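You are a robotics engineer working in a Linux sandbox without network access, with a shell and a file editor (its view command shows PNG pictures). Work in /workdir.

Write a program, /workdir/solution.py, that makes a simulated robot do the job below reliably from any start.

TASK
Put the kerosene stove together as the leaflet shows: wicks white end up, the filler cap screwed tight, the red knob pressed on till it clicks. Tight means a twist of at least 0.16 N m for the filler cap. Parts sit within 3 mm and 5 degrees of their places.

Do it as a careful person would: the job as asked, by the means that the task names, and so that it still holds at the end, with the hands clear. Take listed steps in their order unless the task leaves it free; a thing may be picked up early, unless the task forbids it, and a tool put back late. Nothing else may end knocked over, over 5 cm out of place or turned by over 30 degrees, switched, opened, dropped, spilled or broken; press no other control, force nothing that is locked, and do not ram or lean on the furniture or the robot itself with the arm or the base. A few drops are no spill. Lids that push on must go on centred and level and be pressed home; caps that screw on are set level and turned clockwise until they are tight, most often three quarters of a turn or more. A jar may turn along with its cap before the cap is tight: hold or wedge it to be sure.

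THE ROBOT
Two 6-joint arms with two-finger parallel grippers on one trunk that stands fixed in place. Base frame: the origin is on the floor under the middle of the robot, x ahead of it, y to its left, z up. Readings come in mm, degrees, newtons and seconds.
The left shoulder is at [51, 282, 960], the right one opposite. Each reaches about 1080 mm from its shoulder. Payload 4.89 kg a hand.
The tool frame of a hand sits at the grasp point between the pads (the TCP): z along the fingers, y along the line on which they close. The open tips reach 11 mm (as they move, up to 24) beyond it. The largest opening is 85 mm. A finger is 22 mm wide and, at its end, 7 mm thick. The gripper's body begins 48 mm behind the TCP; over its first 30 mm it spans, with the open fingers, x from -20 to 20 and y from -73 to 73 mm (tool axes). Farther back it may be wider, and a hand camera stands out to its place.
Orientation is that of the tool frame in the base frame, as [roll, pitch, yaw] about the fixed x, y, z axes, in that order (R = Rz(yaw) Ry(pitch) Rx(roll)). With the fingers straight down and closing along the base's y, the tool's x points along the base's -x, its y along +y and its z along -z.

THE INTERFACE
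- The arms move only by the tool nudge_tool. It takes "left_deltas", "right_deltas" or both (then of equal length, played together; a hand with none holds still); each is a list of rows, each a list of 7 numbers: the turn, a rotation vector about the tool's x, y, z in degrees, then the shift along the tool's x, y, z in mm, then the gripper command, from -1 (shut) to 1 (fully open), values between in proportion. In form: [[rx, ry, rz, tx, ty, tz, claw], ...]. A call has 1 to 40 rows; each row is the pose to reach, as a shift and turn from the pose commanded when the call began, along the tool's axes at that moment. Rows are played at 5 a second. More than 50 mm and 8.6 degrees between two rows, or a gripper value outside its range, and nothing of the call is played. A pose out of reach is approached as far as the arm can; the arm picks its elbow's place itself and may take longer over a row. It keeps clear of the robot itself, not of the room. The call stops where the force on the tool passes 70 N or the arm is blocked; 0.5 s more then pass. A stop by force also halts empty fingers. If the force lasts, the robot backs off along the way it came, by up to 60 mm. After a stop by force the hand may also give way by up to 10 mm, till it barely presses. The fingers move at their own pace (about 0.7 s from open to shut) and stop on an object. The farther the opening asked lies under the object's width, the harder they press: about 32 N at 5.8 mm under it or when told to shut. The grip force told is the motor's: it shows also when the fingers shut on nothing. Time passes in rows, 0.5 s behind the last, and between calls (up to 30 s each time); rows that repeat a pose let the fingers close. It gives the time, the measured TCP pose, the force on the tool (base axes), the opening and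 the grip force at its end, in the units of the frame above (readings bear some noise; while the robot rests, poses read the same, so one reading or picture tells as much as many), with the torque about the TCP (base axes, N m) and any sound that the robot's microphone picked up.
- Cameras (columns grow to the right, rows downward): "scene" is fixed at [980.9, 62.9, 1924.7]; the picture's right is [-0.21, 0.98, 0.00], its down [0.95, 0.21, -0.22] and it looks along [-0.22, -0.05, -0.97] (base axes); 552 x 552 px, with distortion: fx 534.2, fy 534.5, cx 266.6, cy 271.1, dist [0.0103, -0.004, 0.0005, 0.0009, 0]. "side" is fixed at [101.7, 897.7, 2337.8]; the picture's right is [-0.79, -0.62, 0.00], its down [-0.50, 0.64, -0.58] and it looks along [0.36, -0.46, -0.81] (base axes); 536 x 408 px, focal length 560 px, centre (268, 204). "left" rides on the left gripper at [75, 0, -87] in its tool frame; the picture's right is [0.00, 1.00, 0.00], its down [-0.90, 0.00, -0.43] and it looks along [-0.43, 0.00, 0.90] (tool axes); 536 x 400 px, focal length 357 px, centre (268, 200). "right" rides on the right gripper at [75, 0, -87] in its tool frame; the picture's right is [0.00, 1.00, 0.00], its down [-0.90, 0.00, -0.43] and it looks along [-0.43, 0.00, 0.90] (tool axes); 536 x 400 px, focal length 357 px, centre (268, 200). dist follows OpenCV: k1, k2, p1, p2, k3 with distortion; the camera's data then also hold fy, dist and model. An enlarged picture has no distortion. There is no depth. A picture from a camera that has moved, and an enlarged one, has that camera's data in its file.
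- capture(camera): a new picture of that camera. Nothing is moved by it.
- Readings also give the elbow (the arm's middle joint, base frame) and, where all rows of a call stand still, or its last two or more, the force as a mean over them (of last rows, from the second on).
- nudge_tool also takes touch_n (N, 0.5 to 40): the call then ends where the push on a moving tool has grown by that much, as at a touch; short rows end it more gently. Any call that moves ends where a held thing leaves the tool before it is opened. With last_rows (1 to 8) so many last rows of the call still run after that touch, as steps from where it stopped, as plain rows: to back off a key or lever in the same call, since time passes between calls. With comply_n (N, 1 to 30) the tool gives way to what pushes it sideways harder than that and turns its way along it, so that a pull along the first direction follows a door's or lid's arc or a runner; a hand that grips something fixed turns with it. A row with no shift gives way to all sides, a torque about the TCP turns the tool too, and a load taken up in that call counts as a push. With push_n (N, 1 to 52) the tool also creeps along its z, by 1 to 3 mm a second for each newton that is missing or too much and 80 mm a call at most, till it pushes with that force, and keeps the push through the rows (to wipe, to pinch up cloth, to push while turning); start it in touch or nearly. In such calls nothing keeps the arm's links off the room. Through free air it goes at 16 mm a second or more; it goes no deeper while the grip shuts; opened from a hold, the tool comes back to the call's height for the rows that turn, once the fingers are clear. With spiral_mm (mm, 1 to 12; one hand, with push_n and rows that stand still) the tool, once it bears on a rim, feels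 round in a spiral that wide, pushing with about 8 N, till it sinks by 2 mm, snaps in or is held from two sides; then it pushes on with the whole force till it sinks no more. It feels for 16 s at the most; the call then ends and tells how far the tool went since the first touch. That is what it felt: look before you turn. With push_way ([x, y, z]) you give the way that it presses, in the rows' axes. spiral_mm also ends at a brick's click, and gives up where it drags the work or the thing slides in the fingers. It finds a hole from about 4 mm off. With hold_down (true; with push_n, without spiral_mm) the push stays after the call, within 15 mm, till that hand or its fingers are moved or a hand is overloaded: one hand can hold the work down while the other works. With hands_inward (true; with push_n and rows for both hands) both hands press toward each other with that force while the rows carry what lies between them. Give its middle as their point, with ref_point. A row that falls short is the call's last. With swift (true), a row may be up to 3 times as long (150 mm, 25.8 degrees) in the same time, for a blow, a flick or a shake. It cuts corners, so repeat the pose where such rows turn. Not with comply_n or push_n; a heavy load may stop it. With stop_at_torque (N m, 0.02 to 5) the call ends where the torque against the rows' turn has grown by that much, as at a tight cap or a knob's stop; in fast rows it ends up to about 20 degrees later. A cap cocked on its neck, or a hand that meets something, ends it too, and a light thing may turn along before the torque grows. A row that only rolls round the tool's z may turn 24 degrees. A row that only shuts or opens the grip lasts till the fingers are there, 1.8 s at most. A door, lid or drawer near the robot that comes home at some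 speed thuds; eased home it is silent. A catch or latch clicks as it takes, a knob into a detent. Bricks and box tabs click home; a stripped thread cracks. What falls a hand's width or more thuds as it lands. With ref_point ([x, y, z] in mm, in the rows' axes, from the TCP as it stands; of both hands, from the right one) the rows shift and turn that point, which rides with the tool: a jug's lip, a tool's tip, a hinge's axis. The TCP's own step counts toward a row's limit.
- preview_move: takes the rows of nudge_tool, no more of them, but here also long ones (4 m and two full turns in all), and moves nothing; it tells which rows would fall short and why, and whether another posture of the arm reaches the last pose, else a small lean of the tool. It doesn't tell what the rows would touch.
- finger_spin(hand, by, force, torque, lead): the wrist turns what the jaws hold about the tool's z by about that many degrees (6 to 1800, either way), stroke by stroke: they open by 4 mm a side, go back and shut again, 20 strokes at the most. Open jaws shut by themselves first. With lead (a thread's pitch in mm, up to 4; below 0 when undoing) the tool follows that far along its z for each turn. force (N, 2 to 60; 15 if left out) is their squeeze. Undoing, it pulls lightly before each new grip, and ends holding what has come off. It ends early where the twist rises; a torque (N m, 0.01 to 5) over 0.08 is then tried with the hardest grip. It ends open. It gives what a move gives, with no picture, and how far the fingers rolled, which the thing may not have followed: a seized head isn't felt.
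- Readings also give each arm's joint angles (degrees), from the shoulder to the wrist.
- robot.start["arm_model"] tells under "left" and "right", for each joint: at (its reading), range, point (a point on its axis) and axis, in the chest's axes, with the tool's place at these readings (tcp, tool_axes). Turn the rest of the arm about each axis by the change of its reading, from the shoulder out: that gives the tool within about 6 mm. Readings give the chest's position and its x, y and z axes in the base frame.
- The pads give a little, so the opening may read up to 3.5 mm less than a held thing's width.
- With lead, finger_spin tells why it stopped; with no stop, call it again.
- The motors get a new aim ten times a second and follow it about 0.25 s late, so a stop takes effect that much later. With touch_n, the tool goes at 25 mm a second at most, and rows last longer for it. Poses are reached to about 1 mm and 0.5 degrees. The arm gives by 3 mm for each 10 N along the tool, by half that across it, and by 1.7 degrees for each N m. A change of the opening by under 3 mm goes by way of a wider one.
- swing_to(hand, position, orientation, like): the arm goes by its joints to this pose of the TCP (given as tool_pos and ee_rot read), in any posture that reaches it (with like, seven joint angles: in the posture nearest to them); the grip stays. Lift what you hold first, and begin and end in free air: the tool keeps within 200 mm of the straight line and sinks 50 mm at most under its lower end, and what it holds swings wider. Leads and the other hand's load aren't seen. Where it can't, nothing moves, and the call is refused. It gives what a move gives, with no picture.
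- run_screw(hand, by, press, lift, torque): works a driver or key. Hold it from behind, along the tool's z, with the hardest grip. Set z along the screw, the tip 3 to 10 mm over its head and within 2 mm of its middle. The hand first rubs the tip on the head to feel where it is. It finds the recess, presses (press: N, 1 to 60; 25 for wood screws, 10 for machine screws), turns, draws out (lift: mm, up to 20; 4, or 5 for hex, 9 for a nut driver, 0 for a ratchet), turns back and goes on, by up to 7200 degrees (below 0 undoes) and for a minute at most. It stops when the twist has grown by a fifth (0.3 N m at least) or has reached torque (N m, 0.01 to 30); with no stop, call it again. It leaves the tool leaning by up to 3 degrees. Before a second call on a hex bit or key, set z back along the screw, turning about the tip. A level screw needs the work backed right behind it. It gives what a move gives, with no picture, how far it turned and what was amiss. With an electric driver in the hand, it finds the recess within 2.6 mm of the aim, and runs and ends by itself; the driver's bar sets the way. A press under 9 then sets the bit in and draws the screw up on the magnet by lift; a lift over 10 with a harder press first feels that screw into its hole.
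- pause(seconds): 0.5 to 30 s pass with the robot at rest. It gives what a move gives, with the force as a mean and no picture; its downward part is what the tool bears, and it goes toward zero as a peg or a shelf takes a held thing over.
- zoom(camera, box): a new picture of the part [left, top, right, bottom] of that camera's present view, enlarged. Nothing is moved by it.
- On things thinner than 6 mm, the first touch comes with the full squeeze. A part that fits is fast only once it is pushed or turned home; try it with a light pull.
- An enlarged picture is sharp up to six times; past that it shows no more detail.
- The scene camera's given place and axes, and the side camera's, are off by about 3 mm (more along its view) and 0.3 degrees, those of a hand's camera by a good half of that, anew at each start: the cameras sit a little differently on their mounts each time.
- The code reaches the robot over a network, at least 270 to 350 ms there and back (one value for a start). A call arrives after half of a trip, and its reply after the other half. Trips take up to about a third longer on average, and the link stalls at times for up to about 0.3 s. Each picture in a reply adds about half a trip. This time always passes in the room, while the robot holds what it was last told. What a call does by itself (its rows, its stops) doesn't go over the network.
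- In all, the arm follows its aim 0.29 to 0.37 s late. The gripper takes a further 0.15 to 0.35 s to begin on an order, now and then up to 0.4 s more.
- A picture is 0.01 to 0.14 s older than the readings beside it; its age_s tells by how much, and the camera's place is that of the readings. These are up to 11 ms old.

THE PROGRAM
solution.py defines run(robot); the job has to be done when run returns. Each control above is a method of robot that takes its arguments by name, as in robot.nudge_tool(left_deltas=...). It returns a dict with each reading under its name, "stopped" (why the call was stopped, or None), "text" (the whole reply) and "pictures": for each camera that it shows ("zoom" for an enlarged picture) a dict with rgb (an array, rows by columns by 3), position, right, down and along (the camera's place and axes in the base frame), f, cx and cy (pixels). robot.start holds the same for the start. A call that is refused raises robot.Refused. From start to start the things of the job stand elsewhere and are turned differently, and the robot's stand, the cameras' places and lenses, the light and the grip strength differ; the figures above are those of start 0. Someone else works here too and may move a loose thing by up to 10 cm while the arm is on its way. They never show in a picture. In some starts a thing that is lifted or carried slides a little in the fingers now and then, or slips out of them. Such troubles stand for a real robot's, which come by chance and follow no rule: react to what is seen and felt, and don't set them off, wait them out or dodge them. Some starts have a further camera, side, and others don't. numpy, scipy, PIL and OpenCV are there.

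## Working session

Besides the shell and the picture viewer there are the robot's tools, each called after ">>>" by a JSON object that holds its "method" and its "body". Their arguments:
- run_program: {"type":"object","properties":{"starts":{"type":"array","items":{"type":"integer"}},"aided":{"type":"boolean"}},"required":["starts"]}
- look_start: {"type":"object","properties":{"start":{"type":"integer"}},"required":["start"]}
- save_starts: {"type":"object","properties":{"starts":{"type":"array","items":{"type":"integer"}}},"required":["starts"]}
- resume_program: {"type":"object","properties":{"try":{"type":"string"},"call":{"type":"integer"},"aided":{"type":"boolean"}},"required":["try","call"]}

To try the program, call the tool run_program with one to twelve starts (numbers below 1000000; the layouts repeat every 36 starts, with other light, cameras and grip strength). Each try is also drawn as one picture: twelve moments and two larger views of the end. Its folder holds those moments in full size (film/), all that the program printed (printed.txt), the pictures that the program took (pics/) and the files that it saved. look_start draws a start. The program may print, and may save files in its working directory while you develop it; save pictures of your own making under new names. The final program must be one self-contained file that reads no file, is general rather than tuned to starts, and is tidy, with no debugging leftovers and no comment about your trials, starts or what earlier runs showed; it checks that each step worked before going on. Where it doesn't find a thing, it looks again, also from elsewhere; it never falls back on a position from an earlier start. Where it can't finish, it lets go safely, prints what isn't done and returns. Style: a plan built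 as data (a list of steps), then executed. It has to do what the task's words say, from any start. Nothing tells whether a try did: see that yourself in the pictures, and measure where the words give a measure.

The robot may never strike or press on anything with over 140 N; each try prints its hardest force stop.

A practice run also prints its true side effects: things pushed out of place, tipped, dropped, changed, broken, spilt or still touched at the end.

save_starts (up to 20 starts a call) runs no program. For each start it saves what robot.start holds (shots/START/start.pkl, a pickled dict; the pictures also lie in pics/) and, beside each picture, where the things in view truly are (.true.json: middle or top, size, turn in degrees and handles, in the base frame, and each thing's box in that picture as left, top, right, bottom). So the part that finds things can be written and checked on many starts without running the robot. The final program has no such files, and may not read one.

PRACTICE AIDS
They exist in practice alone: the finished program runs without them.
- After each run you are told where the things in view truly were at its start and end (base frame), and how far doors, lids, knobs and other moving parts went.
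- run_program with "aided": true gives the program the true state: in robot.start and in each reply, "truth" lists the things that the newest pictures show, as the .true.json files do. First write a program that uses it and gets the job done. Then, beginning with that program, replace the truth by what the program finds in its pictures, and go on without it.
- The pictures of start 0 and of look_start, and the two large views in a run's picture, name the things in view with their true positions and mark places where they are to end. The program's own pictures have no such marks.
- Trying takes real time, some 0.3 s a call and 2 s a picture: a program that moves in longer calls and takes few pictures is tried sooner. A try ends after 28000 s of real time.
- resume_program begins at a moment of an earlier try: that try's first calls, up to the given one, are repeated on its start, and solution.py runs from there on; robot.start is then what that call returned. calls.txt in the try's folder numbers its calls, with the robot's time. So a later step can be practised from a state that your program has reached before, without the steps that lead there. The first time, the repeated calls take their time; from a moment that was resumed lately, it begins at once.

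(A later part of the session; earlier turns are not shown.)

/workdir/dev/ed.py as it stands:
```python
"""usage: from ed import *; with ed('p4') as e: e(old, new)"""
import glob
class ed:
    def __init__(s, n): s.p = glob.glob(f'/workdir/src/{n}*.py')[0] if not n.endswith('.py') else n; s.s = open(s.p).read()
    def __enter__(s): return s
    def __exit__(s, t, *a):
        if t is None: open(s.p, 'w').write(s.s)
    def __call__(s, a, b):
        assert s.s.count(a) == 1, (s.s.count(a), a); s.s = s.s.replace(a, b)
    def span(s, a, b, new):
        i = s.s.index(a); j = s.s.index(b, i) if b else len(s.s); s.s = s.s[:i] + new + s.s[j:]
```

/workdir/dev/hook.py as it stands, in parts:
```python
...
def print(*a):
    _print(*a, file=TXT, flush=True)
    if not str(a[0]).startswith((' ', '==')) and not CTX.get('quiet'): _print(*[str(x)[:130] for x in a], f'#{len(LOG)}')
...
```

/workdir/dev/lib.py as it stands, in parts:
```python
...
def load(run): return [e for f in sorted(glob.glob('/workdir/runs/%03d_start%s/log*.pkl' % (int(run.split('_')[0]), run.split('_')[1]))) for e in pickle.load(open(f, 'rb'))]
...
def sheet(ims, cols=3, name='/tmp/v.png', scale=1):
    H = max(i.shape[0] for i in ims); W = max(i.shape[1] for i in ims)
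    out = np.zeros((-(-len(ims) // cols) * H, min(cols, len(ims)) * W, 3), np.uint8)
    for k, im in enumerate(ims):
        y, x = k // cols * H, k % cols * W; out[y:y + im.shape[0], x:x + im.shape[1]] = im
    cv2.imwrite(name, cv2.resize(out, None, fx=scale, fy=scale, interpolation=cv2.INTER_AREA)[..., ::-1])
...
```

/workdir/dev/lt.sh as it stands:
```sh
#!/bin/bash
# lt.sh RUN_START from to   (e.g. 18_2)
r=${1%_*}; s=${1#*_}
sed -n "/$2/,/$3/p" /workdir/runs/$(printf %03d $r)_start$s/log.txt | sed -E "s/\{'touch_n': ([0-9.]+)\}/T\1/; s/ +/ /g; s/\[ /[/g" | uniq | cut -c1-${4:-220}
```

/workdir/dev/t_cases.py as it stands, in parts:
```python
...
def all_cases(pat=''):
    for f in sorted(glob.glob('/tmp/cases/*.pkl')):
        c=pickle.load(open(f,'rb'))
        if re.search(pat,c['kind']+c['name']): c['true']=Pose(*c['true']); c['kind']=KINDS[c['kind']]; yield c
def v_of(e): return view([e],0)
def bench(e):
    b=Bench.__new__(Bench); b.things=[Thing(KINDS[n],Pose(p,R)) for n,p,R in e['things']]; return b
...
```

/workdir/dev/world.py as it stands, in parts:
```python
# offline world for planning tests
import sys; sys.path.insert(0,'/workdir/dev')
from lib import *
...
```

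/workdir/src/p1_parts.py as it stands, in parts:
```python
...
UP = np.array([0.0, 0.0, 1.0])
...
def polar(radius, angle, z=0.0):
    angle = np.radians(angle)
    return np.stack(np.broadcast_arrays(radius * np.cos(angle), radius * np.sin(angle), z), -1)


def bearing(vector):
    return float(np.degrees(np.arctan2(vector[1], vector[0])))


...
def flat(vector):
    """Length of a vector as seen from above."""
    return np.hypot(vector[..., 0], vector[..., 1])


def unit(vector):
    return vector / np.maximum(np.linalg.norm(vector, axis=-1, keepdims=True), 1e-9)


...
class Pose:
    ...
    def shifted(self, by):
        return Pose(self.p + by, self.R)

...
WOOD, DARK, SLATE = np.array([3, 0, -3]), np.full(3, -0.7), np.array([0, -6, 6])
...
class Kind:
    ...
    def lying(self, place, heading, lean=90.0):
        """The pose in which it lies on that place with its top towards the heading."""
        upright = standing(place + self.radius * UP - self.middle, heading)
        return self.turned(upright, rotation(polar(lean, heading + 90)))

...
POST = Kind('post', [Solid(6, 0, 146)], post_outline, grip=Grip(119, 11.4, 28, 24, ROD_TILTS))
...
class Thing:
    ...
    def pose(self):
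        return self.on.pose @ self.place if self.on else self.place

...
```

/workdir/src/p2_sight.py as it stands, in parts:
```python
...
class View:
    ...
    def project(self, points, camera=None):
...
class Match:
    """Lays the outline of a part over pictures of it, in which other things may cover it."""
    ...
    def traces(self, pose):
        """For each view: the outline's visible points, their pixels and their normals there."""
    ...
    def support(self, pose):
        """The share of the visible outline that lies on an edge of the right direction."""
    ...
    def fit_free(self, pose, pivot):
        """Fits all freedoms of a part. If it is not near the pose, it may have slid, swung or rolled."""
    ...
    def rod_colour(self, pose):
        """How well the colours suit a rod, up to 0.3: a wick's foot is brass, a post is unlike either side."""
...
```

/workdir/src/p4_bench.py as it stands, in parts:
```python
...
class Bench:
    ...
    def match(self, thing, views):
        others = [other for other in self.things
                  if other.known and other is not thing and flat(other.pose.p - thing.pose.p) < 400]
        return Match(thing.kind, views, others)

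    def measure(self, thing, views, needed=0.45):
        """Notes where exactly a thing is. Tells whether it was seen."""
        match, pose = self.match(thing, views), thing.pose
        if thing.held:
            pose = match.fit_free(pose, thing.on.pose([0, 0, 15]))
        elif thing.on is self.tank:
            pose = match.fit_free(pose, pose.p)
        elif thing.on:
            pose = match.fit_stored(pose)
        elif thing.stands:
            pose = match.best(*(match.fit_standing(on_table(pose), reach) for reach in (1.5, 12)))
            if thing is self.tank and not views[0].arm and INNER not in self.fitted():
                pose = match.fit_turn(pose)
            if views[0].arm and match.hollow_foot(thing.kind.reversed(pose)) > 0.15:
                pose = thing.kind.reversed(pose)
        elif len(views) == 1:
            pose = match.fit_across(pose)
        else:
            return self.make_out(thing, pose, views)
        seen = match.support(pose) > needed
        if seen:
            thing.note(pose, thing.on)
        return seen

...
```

```bash
cd /workdir && dev/lt.sh 49_274 "put wick 2 in: the wick slipped" "no way to grip" 170 | grep -v "^ *[0-9]*[lr] t" | cut -c1-150 | head -60; cat dev/lv.py; cat dev/t_cases.py
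```

```text
put wick 2 in: the wick slipped out of the fingers
 see tank [62] 0.96/532 [777.2 66.2 740.0 lean 0.0 yaw -179.9]
 see tank [62] 0.95/539 [777.2 66.2 740.0 lean 0.0 yaw -89.9]
 see tank [62] 0.93/553 [777.2 66.2 740.0 lean 0.0 yaw 0.1]
 see tank [62] 0.94/544 [777.2 66.2 740.0 lean 0.0 yaw 90.1]
 see tank [62] 0.96/532 [777.2 66.2 740.0 lean 0.0 yaw -179.9]
 see heat shield [63] 0.98/132 [871.6 -146.6 740.0 lean 0.0 yaw 0.0]
 see pan support [64] 0.92/220 [890.6 386.2 740.0 lean 0.0 yaw 5.5]
 see wick block [65] 1.00/64 [702.0 -180.5 740.0 lean 0.0 yaw 75.0]
 see post block [66] 1.00/60 [665.5 426.3 740.0 lean 0.0 yaw 87.9]
 see flame spreader [67] 0.97/97 [750.9 -353.6 740.0 lean 0.0 yaw 0.0]
 see outer chimney [68] 0.94/132 [1055.7 -342.7 740.0 lean 0.0 yaw 0.0]
 see inner chimney [69] 0.84/112 [929.9 -424.9 740.0 lean 0.0 yaw 0.0]
 see wick [70, 71, 72] 0.21/126 [689.7 -156.1 745.0 lean 9.4 yaw 75.4]
 see wick [70, 71, 72] 0.83/29 [707.1 -171.1 724.9 lean 34.4 yaw 78.2]
 see wick [70, 71, 72] 0.79/29 [706.6 -171.4 724.6 lean 34.0 yaw 78.2]
 see wick [70, 71, 72] 0.83/30 [688.1 -157.0 759.5 lean 145.2 yaw -101.9]
 see wick [70, 71, 72] 0.87/30 [688.2 -156.9 759.6 lean 145.0 yaw -102.0]
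 see wick [70, 71, 72] 0.83/29 [707.1 -171.1 724.9 lean 34.4 yaw 78.2]
 see wick [70, 71, 72] 0.87/30 [688.2 -156.9 759.6 lean 145.0 yaw -102.0]
 see wick [70, 71, 72] 0.62/32 [707.2 -170.6 725.5 lean 34.7 yaw 78.3]
 see wick [70, 71, 72] 0.62/32 [687.7 -156.8 760.0 lean 145.3 yaw -101.7]
 see wick [70, 71, 72] 0.87/30 [688.2 -156.9 759.6 lean 145.0 yaw -102.0]
 see wick [73, 74, 75] 0.12/120 [762.1 29.6 826.0 lean 3.0 yaw -179.8]
 see wick [73, 74, 75] 0.36/78 [762.3 26.7 809.9 lean 5.9 yaw -179.8]
 see wick [73, 74, 75] 0.44/78 [770.3 26.8 811.0 lean 15.7 yaw -179.3]
 see wick [73, 74, 75] 0.32/56 [767.9 28.1 808.9 lean 11.1 yaw -179.8]
 see wick [73, 74, 75] 0.36/78 [762.3 26.7 809.9 lean 5.9 yaw -179.8]
 see wick [73, 74, 75] 0.44/78 [770.3 26.8 811.0 lean 15.7 yaw -179.3]
 see wick [73, 74, 75] 0.82/33 [778.0 15.8 808.1 lean 33.2 yaw -156.6]
 see wick [73, 74, 75] 0.82/33 [778.4 15.1 808.5 lean 34.6 yaw -156.4]
 see wick [73, 74, 75] 0.44/78 [770.3 26.8 811.0 lean 15.7 yaw -179.3]
 see wick [73, 74, 75] 0.82/33 [778.0 15.8 808.1 lean 33.2 yaw -156.6]
found wick on tank [769 23 825] lean 33 to 138 
put wick 2 in: there is no way to grip the wick
# view log pictures: lv.py RUN ids(py expr) [cols] [scale] [raw]
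import sys, pickle, glob, cv2, numpy as np
run = sys.argv[1]
d = '/workdir/runs/%03d_start%s' % (int(run.split('_')[0]), run.split('_')[1])
L = [e for f in sorted(glob.glob(d + '/log*.pkl')) for e in pickle.load(open(f, 'rb'))]
ids = eval(sys.argv[2]); ids = [ids] if isinstance(ids, int) else list(ids)
cols = int(sys.argv[3]) if len(sys.argv) > 3 else 2
sc = float(sys.argv[4]) if len(sys.argv) > 4 else 1.5
raw = len(sys.argv) > 5
ims = []
for i in ids:
    e = L[i]; im = cv2.imdecode(e['png'], 1)[..., ::-1].copy()
    h, w = im.shape[:2]; s = sc * 536 / w
    im = cv2.resize(im, None, fx=s, fy=s, interpolation=cv2.INTER_CUBIC)
    txt = f"{i % len(L)} {e['arm']} "
    last = {}
    for f in e['fits']: last[f['kind']] = f
    for n, f in enumerate(last.values()):
        txt += f"{f['kind'][:6]} {f['s']:.2f} "
        if raw: continue
        col = [(0, 255, 255), (255, 0, 255), (0, 255, 0)][n % 3]
        for p in f['pix']:
            cv2.circle(im, tuple(int(v) for v in np.round(((p + .5) * s - .5) * 16)), 16, col, -1, cv2.LINE_AA, 4)
    if last and not raw:
        hid = np.unpackbits(f['hidden'])[:h * w].reshape(h, w)
        cs, _ = cv2.findContours(cv2.resize(hid, im.shape[1::-1], interpolation=cv2.INTER_NEAREST), cv2.RETR_LIST, cv2.CHAIN_APPROX_SIMPLE)
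        cv2.drawContours(im, cs, -1, (255, 128, 0), 1)
    cv2.putText(im, txt, (4, 14), 0, 0.5, (0, 0, 0), 3); cv2.putText(im, txt, (4, 14), 0, 0.5, (255, 255, 255), 1)
    ims.append(im)
H = max(i.shape[0] for i in ims); W = max(i.shape[1] for i in ims)
rows = -(-len(ims) // cols); out = np.zeros((rows * H, min(cols, len(ims)) * W, 3), np.uint8)
for k, im in enumerate(ims):
    y, x = k // cols * H, k % cols * W; out[y:y + im.shape[0], x:x + im.shape[1]] = im
cv2.imwrite('/tmp/v.png', out); print(out.shape)
from t_post import *
def all_cases(pat=''):
    for f in sorted(glob.glob('/tmp/cases/*.pkl')):
        c=pickle.load(open(f,'rb'))
        if re.search(pat,c['kind']+c['name']): c['true']=Pose(*c['true']); c['kind']=KINDS[c['kind']]; yield c
def v_of(e): return view([e],0)
def bench(e):
    b=Bench.__new__(Bench); b.things=[Thing(KINDS[n],Pose(p,R)) for n,p,R in e['things']]; return b
if __name__=='__main__':
  for c in all_cases('chimney'):
    k=c['kind']; mid=c['true'](k.middle); s=f"{c['name']:10s} {k.name[:5]}"
    for grp in (c['tiles'][:9],c['tiles'][9:]):
        if grp:
            e,t=min(grp,key=lambda x:np.abs(x[1]-mid)[:2].max()); s+=f" tile {Match(k,[v_of(e)],bench(e).things).perforation(c['true']):.2f}"
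    for E,a,b,sup in c['sets']:
        b=Pose(*b); s+=f" | {'T' if np.linalg.norm(b(k.middle)-mid)<8 else 'f'} {sup:.2f} {Match(k,[v_of(e) for e in E],bench(E[0]).things).perforation(b):.2f}"
    print(s)
```

View /workdir/runs/049_start273/film.png

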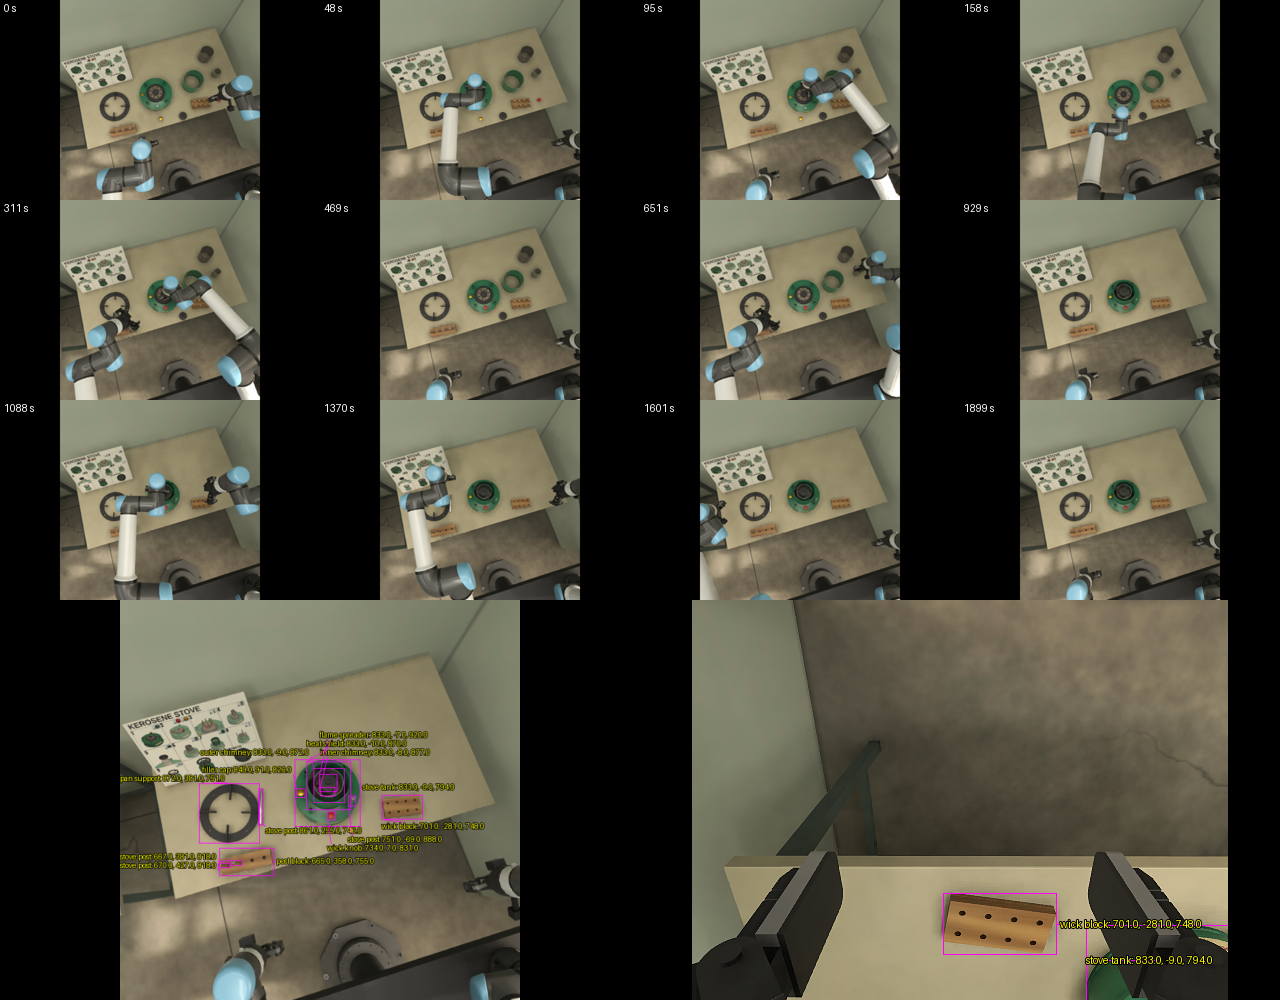

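```bash
cd /workdir && grep "\[172, 173, 174\]" runs/049_start273/log.txt | tail -14 | cut -c1-130; grep LEAD runs/049_start273/log.txt | awk '{print}' | sed -n 10,18p; grep -o "see post \[[0-9, ]*\]" runs/049_start273/log.txt | uniq | tail -22 | tr '\n' ' '; python dev/lv.py 49_273 "[171,172,173,174]" 2 1.3; cat dev/t_post.py; ls /tmp/cases | wc -l; grep -ln "/tmp/cases" dev/*
```

```text
   see ends [172, 173, 174] 0.17/30 [790.6 272.3 748.8 lean 90.9 yaw 162.2]
   see post [172, 173, 174] 0.67/196 [918.7 233.0 745.8 lean 88.5 yaw -27.9]
   see ends [172, 173, 174] 0.09/54 [918.7 233.0 745.8 lean 88.5 yaw -27.9]
   see post [172, 173, 174] 0.58/172 [790.6 271.5 746.0 lean 90.0 yaw -147.1]
   see ends [172, 173, 174] 0.27/30 [790.6 271.5 746.0 lean 90.0 yaw -147.1]
   see post [172, 173, 174] 0.49/196 [930.9 231.0 746.0 lean 90.0 yaw 151.8]
   see ends [172, 173, 174] 0.04/54 [930.9 231.0 746.0 lean 90.0 yaw 151.8]
   see post [172, 173, 174] 0.55/168 [791.7 275.0 746.2 lean 93.3 yaw 127.9]
   see post [172, 173, 174] 0.75/172 [790.6 272.3 748.8 lean 90.9 yaw 162.2]
   see post [172, 173, 174] 0.55/168 [791.7 275.0 746.2 lean 93.3 yaw 127.9]
   see ends [172, 173, 174] 0.73/30 [791.7 275.0 746.2 lean 93.3 yaw 127.9]
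   see post [172, 173, 174] 0.75/172 [790.6 272.3 748.8 lean 90.9 yaw 162.2]
   see ends [172, 173, 174] 0.17/30 [790.6 272.3 748.8 lean 90.9 yaw 162.2]
   see post [172, 173, 174] 0.75/172 [790.6 272.3 748.8 lean 90.9 yaw 162.2]
  LEAD 184 [785. 120.] 0.76 [692.8 41.2 821.0 lean 90.0 yaw -13.6]
  LEAD 185 [785.   0.] 0.70 [722.8 0.7 821.0 lean 90.0 yaw 40.5]
  LEAD 186 [905. 120.] 0.74 [853.0 113.0 740.0 lean 0.0 yaw -1.5]
  LEAD 187 [905.   0.] 0.75 [993.4 36.5 746.0 lean 90.0 yaw -166.9]
  LEAD 188 [665. 120.] 0.76 [778.0 122.2 821.0 lean 90.0 yaw -54.6]
  LEAD 189 [665.   0.] 0.69 [668.4 -12.4 821.0 lean 90.0 yaw -90.0]
  LEAD 190 [785. 240.] 0.97 [780.7 273.8 746.0 lean 90.0 yaw -29.9]
  LEAD 191 [ 785. -120.] 0.74 [696.6 -52.5 821.0 lean 90.0 yaw -125.0]
  LEAD 192 [905. 240.] 1.07 [791.0 272.7 746.0 lean 90.0 yaw 126.6]
see post [154] see post [160, 161, 162] see post [172, 173, 174] see post [175, 176, 177] see post [178, 179, 180] see post [181, 182, 183] see post [193, 194, 195] see post [196, 197, 198] see post [199, 200, 201] see post [202, 203, 204] see post [221, 222, 223] see post [224, 225, 226] see post [227, 228, 229] see post [230, 231, 232] see post [263, 264, 265] see post [266, 267, 268] see post [269, 270, 271] see post [272, 273, 274] see post [291, 292, 293] see post [294, 295, 296] see post [297, 298, 299] see post [300, 301, 302] (1394, 1394, 3)
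from lib import *
KINDS={k.name:k for k in (TANK,KNOB,CAP,WICK,POST,INNER,SPREADER,OUTER,SHIELD,RING,WICK_BLOCK,POST_BLOCK)}
def cases(run,kind='post'):
    L=load(run); seen=set()
    for i,e in enumerate(L):
        F=[f for f in e['fits'] if f['kind']==kind and f['views'][0]==i]
        if F and Pose(F[0]['p'],F[0]['R']).lean>20 or (F and len(F[0]['views'])==3 and len(F)>3):
            V=[view(L,j) for j in F[0]['views']]; first=Pose(F[0]['p'],F[0]['R']); last=Pose(F[-1]['p'],F[-1]['R'])
            O=[Thing(KINDS[n],Pose(p,R)) for n,p,R in e['things']]
            O=[o for o in O if not (o.kind.name==kind and o.pose.lean>20 and flat(o.middle-last(o.kind.middle))<25) and flat(o.pose.p-last.p)<400]
            yield i,V,O,first,last
def sup(m,pose,slack):
    old=[v.slack for v in m.views]
    for v in m.views: v.slack=slack
    s=m.support(pose)
    for v,o in zip(m.views,old): v.slack=o
    return s
if __name__=='__main__':
  for run in ('45_6','45_3'):
    for i,V,O,first,last in cases(run):
        if run=='45_3' and i>260: break
        m=Match(POST,V,O); mid=last(POST.middle)
        true=[POST.lying(np.array([802,375,740.]),-77),POST.lying(np.array([823,241,740.]),-63)]
        t=min(true,key=lambda t:flat(t(POST.middle)-mid)); ok=flat(t(POST.middle)-mid)<8
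        E=Match(Kind('ends',POST.solids,post_ends),V,O)
        print(run,i,len(V),'T' if ok or run=='45_3' else 'F',mid.round(),round(last.lean),[round(sup(m,last,s),2) for s in (.35,.8,1.3,2)],'col',round(m.rod_colour(last),2),'ends',round(sup(E,last,1.3),2),'merit',round(m.merit(last,0.4),2),'| true',[round(sup(m,t,s),2) for s in (.35,1.3)] if ok else '')
46
dev/mkcases.py
dev/t_cases.py
```

View /tmp/v.png

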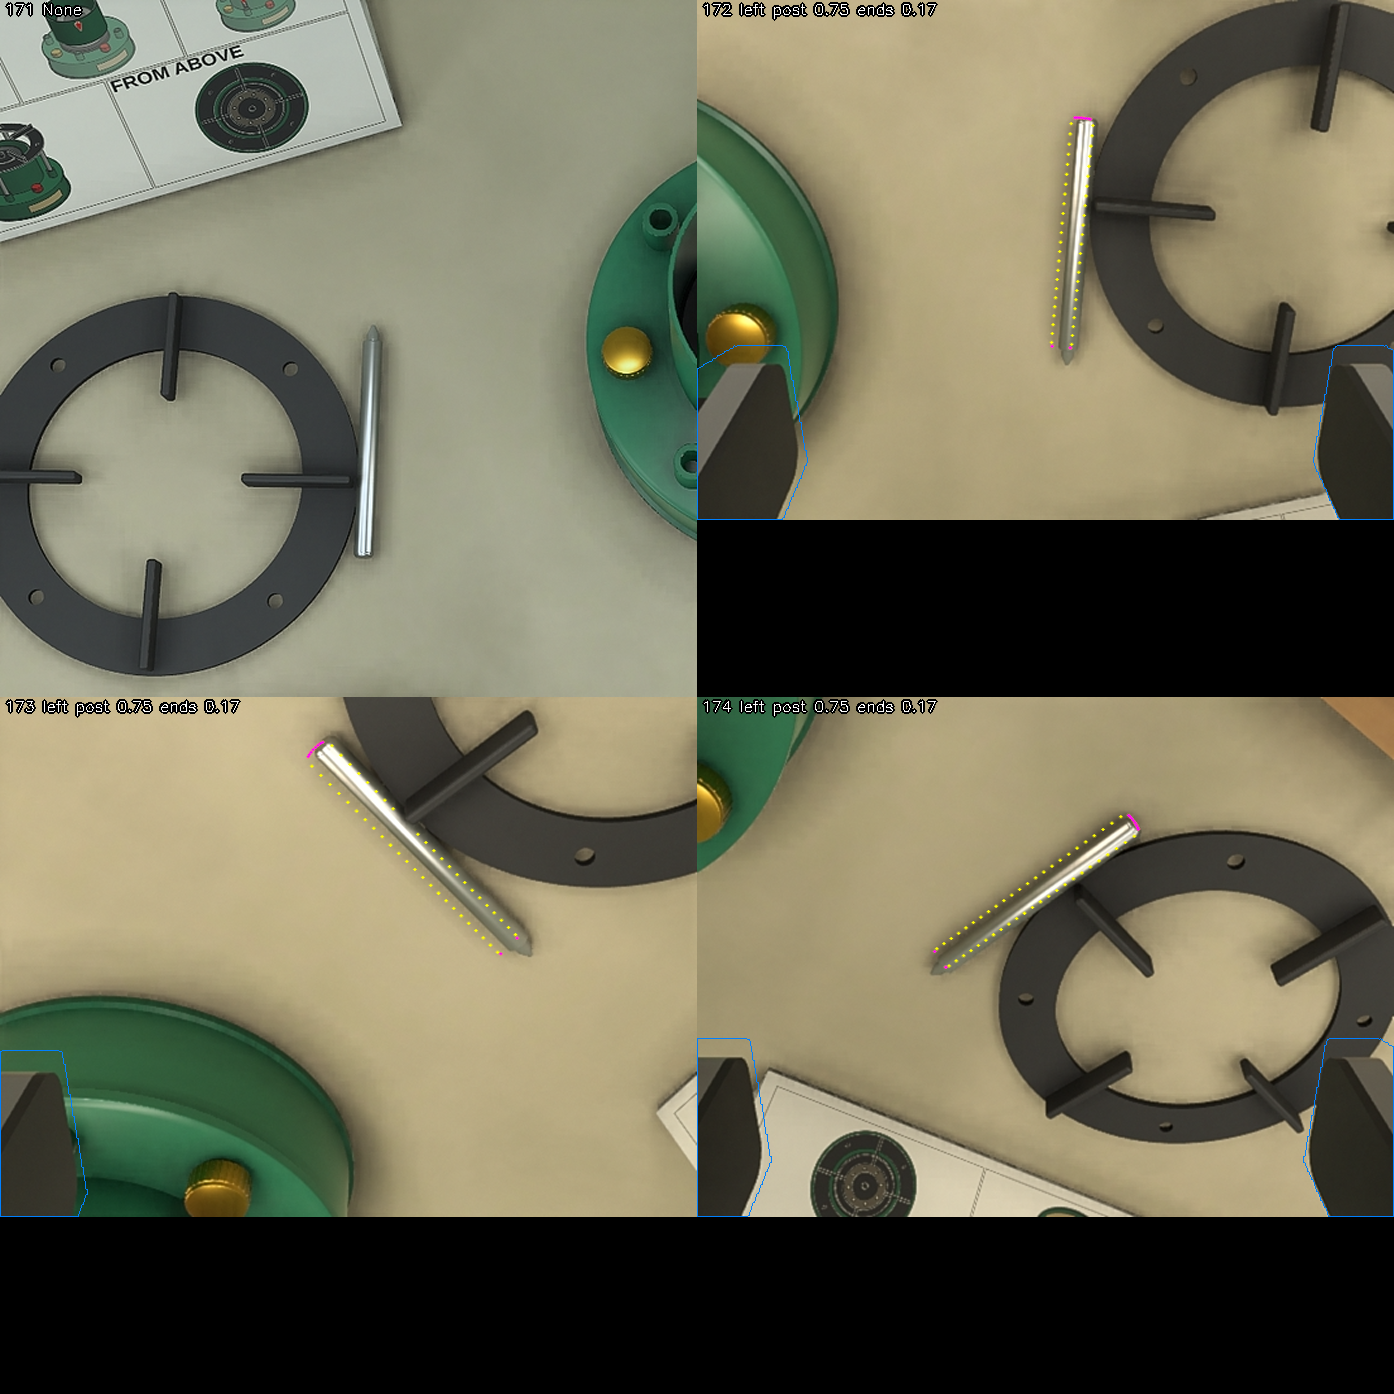

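```bash
cd /workdir && python dev/lv.py 49_274 "[62,73,74,75]" 2 1.3; cat dev/mkcases.py dev/lib.py; ls /tmp/cases | tr '\n' ' '
```

```text
(1394, 1394, 3)
# collects, for each seek that went through leads: first 9 tile pictures, the things, the final pose, and all follow view sets
from t_post import *
import re
out=[]
TRUE={('47_16',236):INNER.lying(np.array([717,-300.5,740.]),66),('46_252',73):WICK.lying(np.array([648.3,-284.3,768]),137,24)}
for run in sys.argv[1:]:
    T=open('/workdir/runs/%03d_start%s/log.txt'%(int(run.split('_')[0]),run.split('_')[1])).read()
    if 'LEAD' not in T: continue
    L=load(run)
    if not L or 'things' not in L[0]: print('no log',run); continue
    leads=[]
    for l in T.split('\n'):
        m=re.match(r'  LEAD (\d+) \[ *(\S+) +(\S+)\]',l)
        if m: leads.append((int(m[1]),np.array([float(m[2]),float(m[3]),740])))
        m=re.match(r'found (.*?) on',l) or re.search(r': the (.*) is not found',l)
        if m and leads:
            name=m[1]; i0=leads[0][0]; true=TRUE.get((run,i0))
            if leads[-1][0]+3>=len(L): break
            sets=[]; j=i0
            while j<len(L) and (j<=leads[-1][0] or len(sets)%3 or not sets or j==leads[-1][0]+1):
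                F=[f for f in L[j]['fits'] if f['kind']==name and len(f['views'])==3 and f['views'][0]==j]
                if F:
                    sets.append((j,Pose(F[0]['p'],F[0]['R']),Pose(F[-1]['p'],F[-1]['R']),F[-1]['s'])); j+=2
                    if l.startswith('found') and j>leads[-1][0]:
                        mid=np.array(re.search(r'\[(.*?)\]',l)[1].split(),float)
                        if np.abs(sets[-1][2](KINDS[name].middle)-mid).max()<1.5: true=sets[-1][2]; break
                j+=1
            if true is not None:
                slim=lambda e:{**e,'fits':e['fits'][:1]}
                out.append(dict(name=f'{run}:{i0}',kind=name,true=(true.p,true.R),tiles=[(slim(L[i]),t) for i,t in leads[:18]],sets=[([slim(L[j+k]) for k in range(3)],(a.p,a.R),(b.p,b.R),s) for j,a,b,s in sets[:6]+sets[6:][-1:]]))
                print(out[-1]['name'],name,true(KINDS[name].middle).round(),round(true.lean),len(leads),[round(s[3],2) for s in sets],flush=True)
            leads=[]
    del L
    for c in out: pickle.dump(c,open(f'/tmp/cases/{c["name"]}.pkl','wb'))
    out=[]
import pickle, glob, sys
exec(''.join(open(f'/workdir/src/{f}').read() for f in ('p1_parts.py', 'p2_sight.py', 'p3_arm.py', 'p4_bench.py', 'p5_job.py')))
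np.set_printoptions(suppress=True, precision=2, linewidth=200)
def load(run): return [e for f in sorted(glob.glob('/workdir/runs/%03d_start%s/log*.pkl' % (int(run.split('_')[0]), run.split('_')[1]))) for e in pickle.load(open(f, 'rb'))]
def view(L, i, k=-1):
    e = L[i]; v = View({**e['pic'], 'rgb': cv2.imdecode(e['png'], 1)}); v.id = i; v.slack = 0.35 if e['arm'] else 0.8
    if 'cam' in e: v.told = Pose(*e['cam'])
    if e['fits']:
        f = e['fits'][k]; v.told = Pose(*f['cam']); h, w = v.hidden.shape
        v.hidden = np.unpackbits(f['hidden'])[:h * w].reshape(h, w).copy()
    return v
def pose_of(L, i, k=-1): f = L[i]['fits'][k]; return Pose(f['p'], f['R'])
def draw(match, pose, s=1.5):
    ims = []
    for v in match.views:
        im = cv2.resize(v.rgb, None, fx=s, fy=s, interpolation=cv2.INTER_CUBIC)
        for t in Match(match.kind, [v], match.others).traces(pose):
            for p in t[2]: cv2.circle(im, tuple(int(x) for x in np.round(((p + .5) * s - .5) * 16)), 14, (0, 255, 255), -1, cv2.LINE_AA, 4)
        ims.append(im)
    return ims
def sheet(ims, cols=3, name='/tmp/v.png', scale=1):
    H = max(i.shape[0] for i in ims); W = max(i.shape[1] for i in ims)
    out = np.zeros((-(-len(ims) // cols) * H, min(cols, len(ims)) * W, 3), np.uint8)
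    for k, im in enumerate(ims):
        y, x = k // cols * H, k % cols * W; out[y:y + im.shape[0], x:x + im.shape[1]] = im
    cv2.imwrite(name, cv2.resize(out, None, fx=scale, fy=scale, interpolation=cv2.INTER_AREA)[..., ::-1])
def fitshape(make, par, views, pose, floor=-np.inf, reaches=(1.2, 0.8, 0.5, 0.4), free=(1, 1, 0, 0, 0, 0), fixed=()):
    """make(par) -> outline function with a constant number of points."""
    names = [n for n in par if n not in fixed]; x0 = np.array([par[n] for n in names], float); x = np.r_[np.zeros(6), x0]; free = np.array(free)
    def pts(x, v):
        P = moved(pose, x[:6] * free, pose.p); C = make({**par, **dict(zip(names, x[6:]))})(pose.inverse()(v.camera.p))
        return P(np.vstack(C)), P(np.vstack(C) + .1 * unit(np.vstack([np.gradient(c, axis=0) for c in C])))
    for reach in reaches:
        obs = []
        for v in views:
            a, b = pts(x, v); pix = v.project(a); n = unit(v.project(b) - pix)[:, ::-1] * [1, -1]
            o, g = v.nearest_edges(pix, n, max(1.5, reach * v.scale(pose.p))); g &= v.shows(pix) & (a[:, 2] > floor)
            obs.append((v, pix + o[:, None] * n, n, g))
        res = lambda x: np.concatenate([((v.project(pts(x, v)[0]) - e) * n).sum(1)[g] / v.scale(pose.p) * 3 for v, e, n, g in obs] + [0.3 * (x[6:] - x0), 0.01 * x[:6]])
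        x = least_squares(res, x, loss='cauchy', f_scale=reach, max_nfev=30).x
    par = {**par, **dict(zip(names, x[6:].round(2).tolist()))}; P = moved(pose, x[:6] * free, pose.p)
    m = Match(Kind('k', [], make(par)), views, floor)
    print(par, P.p, f'lean {P.lean:.1f} yaw {P.yaw:.1f} support', [round(Match(m.kind, [v], floor).support(P), 2) for v in views])
    return draw(m, P, 1.2)
45_12:113.pkl 45_12:52.pkl 45_3:184.pkl 45_6:211.pkl 45_6:362.pkl 45_6:402.pkl 45_6:425.pkl 45_6:451.pkl 45_6:474.pkl 45_6:497.pkl 45_6:520.pkl 45_6:545.pkl 45_6:570.pkl 45_6:595.pkl 45_6:620.pkl 45_9:86.pkl 46_252:73.pkl 46_254:113.pkl 46_255:165.pkl 46_255:196.pkl 46_255:86.pkl 47_10:49.pkl 47_14:131.pkl 47_14:179.pkl 47_14:214.pkl 47_14:38.pkl 47_14:79.pkl 47_16:100.pkl 47_16:150.pkl 47_16:176.pkl 47_16:236.pkl 47_16:54.pkl 47_1:53.pkl 47_2:101.pkl 47_2:188.pkl 47_2:224.pkl 47_2:284.pkl 47_2:39.pkl 47_5:105.pkl 47_5:138.pkl 47_5:172.pkl 47_5:204.pkl 47_5:276.pkl 47_5:316.pkl 47_5:354.pkl 47_5:39.pkl 
```

View /tmp/v.png

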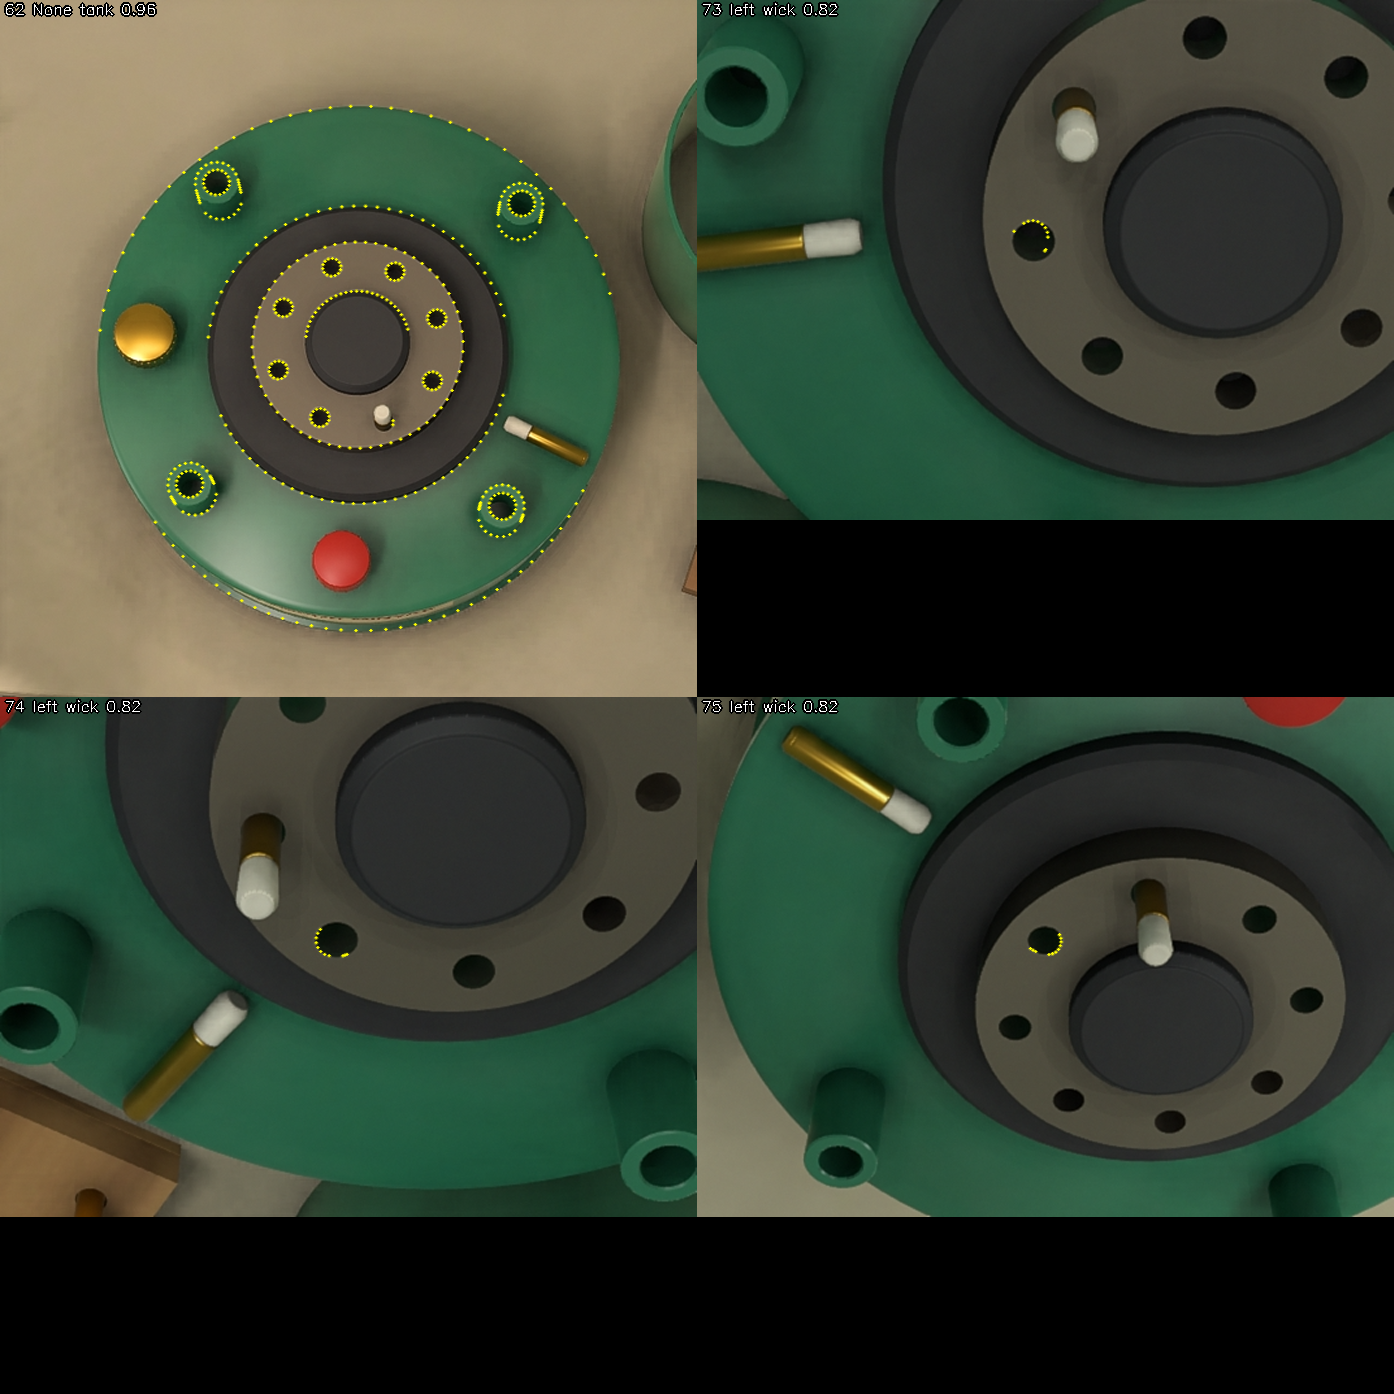

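```bash
cd /workdir && python - <<'E'
import sys; sys.path.insert(0,'/workdir/dev')
from ed import *
with ed('p4') as e:
    e("""            pose = match.fit_free(pose, pose.p)
        elif thing.on:""","""            pose = match.fit_free(pose, pose.p)
            if pose.p[2] < thing.pose.p[2] - 6:
                # The rim of an empty hole looks like the top of a part that is sunk in it.
                return False
        elif thing.on:""")
E
cd dev && cat > t_prof.py <<'E'
from t_cases import *
import os
if not os.path.exists('/tmp/cases/49_273:163.pkl'):
    L=load('49_273'); true=POST.lying(np.array([861,255,740.]),-17)
    slim=lambda e:{**e,'fits':e['fits'][:1]}
    sets=[]
    for j in (172,175,178,181,193,196,199,202,221,224,227,230,263,266,269,272,291,294,297,300):
        F=[f for f in L[j]['fits'] if f['kind']=='post']
        sets.append(([slim(L[j+k]) for k in range(3)],(F[0]['p'],F[0]['R']),(F[-1]['p'],F[-1]['R']),F[-1]['s']))
    pickle.dump(dict(name='49_273:163',kind='post',true=(true.p,true.R),tiles=[(slim(L[171]),np.array([905,240,740.])),(slim(L[192]),np.array([905,240,740.]))],sets=sets),open('/tmp/cases/49_273:163.pkl','wb'))
    del L
ims=[]
for c in all_cases('^post'):
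    mid=c['true'](POST.middle); out=f"{c['name']:11s} {mid.round()} lean {c['true'].lean:.0f}"
    for E,a,b,s in c['sets']:
        b=Pose(*b); m=Match(POST,[v_of(e) for e in E],[t for t in bench(E[0]).things if not (t.kind is POST and t.pose.lean>20)])
        T=np.linalg.norm(b(POST.middle)-mid)<12
        out+=f" | {'T' if T else 'f'} {m.support(b):.2f} {m.rod_colour(b):.2f}"
        if T:
            out+=f" (true {m.support(c['true']):.2f} {m.rod_colour(c['true']):.2f})"
            if c['name'].startswith('45_6') and c['name'] not in ('45_6:211','45_6:362'): continue
            for v in m.views:
                P=c['true']; ac=unit(np.cross(P.R[:,2],v.told.p-P.p))
                g=P(np.arange(-12,158,.5)[:,None]*UP)[:,None]+np.arange(-20,20,.5)[None,:,None]*ac
                px=v.project(g).astype('f4'); im=cv2.remap(v.rgb,px[...,0],px[...,1],cv2.INTER_LINEAR); im[:8,[28,52]]=im[-8:,[28,52]]=(255,0,0); im[:,0]=0; ims.append(im)
    print(out)
sheet(ims,15)
E
OMP_NUM_THREADS=1 python t_prof.py | cut -c1-420
```

```text
45_3:184    [741. 163. 745.] lean 91 | f 0.80 0.05 | f 0.80 0.05 | T 0.86 0.30 (true 0.86 0.30)
45_6:362    [823. 241. 747.] lean 90 | T 0.66 0.30 (true 0.88 0.30) | f 0.15 0.05 | f 0.86 0.02 | T 0.85 0.30 (true 0.85 0.30)
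45_6:402    [802. 375. 749.] lean 88 | T 0.75 0.30 (true 0.75 0.30)
45_6:425    [821. 240. 747.] lean 88 | f 0.72 0.29 | T 0.47 0.30 (true 0.47 0.30)
45_6:451    [802. 375. 749.] lean 88 | T 0.75 0.30 (true 0.75 0.30)
45_6:474    [802. 375. 748.] lean 89 | T 0.77 0.30 (true 0.77 0.30)
45_6:497    [802. 375. 748.] lean 89 | T 0.76 0.30 (true 0.76 0.30)
45_6:520    [802. 376. 747.] lean 90 | T 0.66 0.30 (true 0.66 0.30)
45_6:545    [823. 241. 747.] lean 90 | T 0.84 0.30 (true 0.84 0.30)
45_6:570    [823. 241. 747.] lean 90 | T 0.87 0.30 (true 0.87 0.30)
45_6:595    [823. 241. 747.] lean 90 | T 0.87 0.30 (true 0.87 0.30)
45_6:620    [823. 241. 747.] lean 90 | T 0.85 0.30 (true 0.85 0.30)
49_273:163  [861. 255. 746.] lean 90 | T 0.76 0.24 (true 0.68 0.30) | f 0.33 0.30 | f 0.37 0.06 | f 0.25 0.00 | T 0.74 0.25 (true 0.68 0.30) | f 0.24 0.01 | f 0.45 0.30 | f 0.30 0.27 | f 0.86 0.08 | f 0.67 0.14 | f 0.52 0.00 | f 0.28 0.20 | f 0.38 0.20 | f 0.48 0.01 | f 0.49 0.04 | f 0.65 0.04 | f 0.21 0.14 | f 0.41 0.30 | f 0.30 0.11 | f 0.71 0.17
```

View /tmp/v.png

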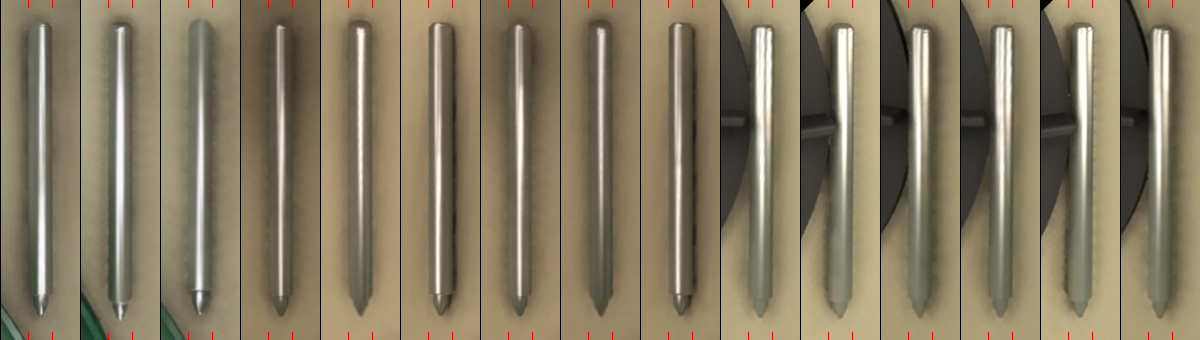

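```bash
cd /workdir/dev && cat > t_prof2.py <<'E'
from t_cases import *
def post_sets():
  for c in all_cases('^post'):
    if c['name'].startswith('45_6') and c['name'] not in ('45_6:402','45_6:362','45_6:425','45_6:520'): continue
    mid=c['true'](POST.middle)
    true={802:POST.lying(np.array([802,375,740.]),-77),823:POST.lying(np.array([823,241,740.]),-63),821:POST.lying(np.array([823,241,740.]),-63)}.get(round(mid[0]),c['true'])
    for E,a,b,s in c['sets']:
        a,b=Pose(*a),Pose(*b); B=bench(E[0]); B.things=[t for t in B.things if not (t.kind is POST and t.pose.lean>20 and flat(t.middle-mid)<20)]
        yield c['name'],B,Match(POST,[v_of(e) for e in E],B.things),a,b,true if np.linalg.norm(b(POST.middle)-mid)<12 else None
if __name__=='__main__':
  np.set_printoptions(precision=1,linewidth=250)
  for name,B,m,a,b,P in post_sets():
    if P is None: continue
    print(name,'ends',[round(Match(Kind('ends', POST.solids, post_ends),m.views,m.others).support(P.shifted(polar(o,bearing(P.R[:,2])+90))),2) for o in range(-6,7,2)],'sup',[round(m.support(P.shifted(polar(o,bearing(P.R[:,2])+90))),2) for o in range(-6,7,2)])
    for v,pts,_,_ in m.traces(P):
        ac=unit(np.cross(P.R[:,2],v.told.p-P.p)); t=Match(POST,[v]).tint; ax=P(pts*UP)
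        w=np.array([t(WOOD,ax+o*ac) for o in range(-12,13,2)]); l=np.array([t(np.ones(3),ax+o*ac) for o in range(-12,13,2)])
        print('   ',(100*1.8*(w-w[6])).astype(int),(100*(l-l[6])).astype(int))
E
OMP_NUM_THREADS=1 python t_prof2.py | sed 's/np.float64//g'
```

```text
45_3:184 ends [(0.11), (0.11), (0.21), (0.45), (0.21), (0.16), (0.05)] sup [(0.31), (0.53), (0.21), (0.86), (0.16), (0.82), (0.47)]
    [64 62 61 46 25 16  0  0 57 63 61 63 64] [ -87 -109 -136 -133 -112 -106    0  -27 -129 -119  -95  -91  -86]
    [64 66 68 50 24  6  0 23 60 68 67 67 67] [ -63  -76  -89 -109 -123  -58    0  -79 -129 -127  -98  -83  -75]
    [67 69 68 53 30 18  0 30 63 67 67 68 69] [ -68  -79  -89 -100 -106  -75    0  -94 -138 -136 -112  -89  -81]
45_6:362 ends [(0.1), (0.1), (0.17), (0.33), (0.27), (0.17), (0.1)] sup [(0.65), (0.63), (0.44), (0.82), (0.6), (0.6), (0.43)]
    [76 76 74 60 37 28  0 31 61 73 73 74 75] [-111 -120 -130 -138 -134 -103    0 -114 -151 -153 -131 -124 -111]
    [72 72 71 57 34 26  0 24 47 66 72 72 71] [ -63  -74  -89 -113 -110  -97    0 -101 -127 -106  -86  -74  -65]
    [ 51  51  49  25   3 -19   0  32  47  62  46  48  50] [  23   16   14  -20    0   88    0  -40  -59 -123  -42  -12    2]
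45_6:362 ends [(0.1), (0.13), (0.17), (0.27), (0.33), (0.23), (0.07)] sup [(0.65), (0.64), (0.43), (0.76), (0.57), (0.53), (0.51)]
    [72 71 69 45 33 14  0 39 63 69 71 71 72] [ -89 -103 -110 -124 -116  -58    0 -117 -133 -119 -107  -95  -88]
    [70 70 70 57 32 24  0 24 41 64 70 70 69] [ -58  -69  -85 -108 -106  -91    0  -96 -116 -106  -81  -70  -61]
    [ 52  52  50  27   5 -19   0  32  47  65  47  49  51] [  19   13   11  -23    4   92    0  -42  -64 -123  -45  -14    0]
45_6:402 ends [(0.03), (0.05), (0.13), (0.18), (0.11), (0.08), (0.11)] sup [(0.34), (0.64), (0.31), (0.76), (0.34), (0.65), (0.49)]
    [54 57 54 29 20  6  0 49 75 61 60 61 63] [-103 -101 -107 -107  -92  -13    0  -91 -122 -127 -108  -96  -93]
    [62 63 63 53 29 27  0 19 68 68 66 66 68] [-116 -116 -125 -146 -130 -108    0  -58 -143 -147 -123 -112 -109]
    [59 58 58 47 33  6  0 41 68 64 63 64 65] [-112 -103 -109 -117 -113  -19    0 -111 -145 -122 -113 -100  -91]
45_6:425 ends [(0.07), (0.1), (0.27), (0.37), (0.27), (0.13), (0.1)] sup [(0.66), (0.64), (0.42), (0.82), (0.51), (0.55), (0.45)]
    [74 73 72 52 35 20  0 36 62 70 72 74 75] [-107 -118 -129 -134 -123  -79    0 -123 -140 -134 -125 -113 -101]
    [68 69 68 52 30 22  0 21 41 63 67 68 68] [ -71  -81  -94 -115 -111  -92    0 -100 -128 -112  -88  -75  -66]
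    [ 55  56  53  31  10 -14   0  37  51  65  51  52  54] [   8    5    4  -30  -12   72    0  -55  -70 -134  -61  -23   -9]
45_6:520 ends [(0.05), (0.07), (0.12), (0.22), (0.16), (0.16), (0.11)] sup [(0.4), (0.57), (0.4), (0.69), (0.4), (0.43), (0.47)]
    [53 55 56 36 19  9  0 44 73 59 59 60 62] [-106 -103 -110 -111  -92  -25    0  -91 -116 -135 -123 -106 -102]
    [61 63 64 43 24  6  0 36 70 67 67 66 66] [ -79  -70  -74  -93  -92  -15    0  -71 -104  -88  -77  -58  -51]
    [ 14  50  47  35  13 -13   0  49  64  66  51  54  55] [-157 -147  -66  -72  -64   48    0  -91 -109 -131  -75  -50  -39]
49_273:163 ends [(0.17), (0.3), (0.3), (0.17), (0.33), (0.2), (0.2)] sup [(0.61), (0.73), (0.43), (0.68), (0.51), (0.48), (0.37)]
    [45 63 65 54 28 15  0 17 32 61 66 69 68] [-159 -147 -137 -131 -145  -91    0  -47  -83 -117  -96  -87  -72]
    [36 49 50 48 21  9  0 -5 13 41 52 52 50] [-65 -38 -56 -83 -70 -36   0  34 -31 -12   6  12  20]
    [14 44 47 25  1 -8  0 22 37 52 54 52 53] [-165 -167 -110  -89  -54   22    0  -46  -75 -110  -95  -63  -42]
49_273:163 ends [(0.17), (0.27), (0.23), (0.37), (0.4), (0.27), (0.23)] sup [(0.6), (0.71), (0.36), (0.68), (0.46), (0.48), (0.38)]
    [52 66 67 53 28 15  0 18 32 62 66 69 69] [-153 -142 -136 -132 -143  -82    0  -46  -90 -118  -93  -85  -72]
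    [38 52 51 49 23  6  0 -5 16 44 54 53 51] [ -66  -36  -70 -101  -73  -36    0   32  -36  -12    4    9   18]
    [15 55 53 36 10 -1  0 27 40 58 60 60 60] [-187 -185 -128 -111  -76    0    0  -66  -82 -127 -111  -82  -63]
```

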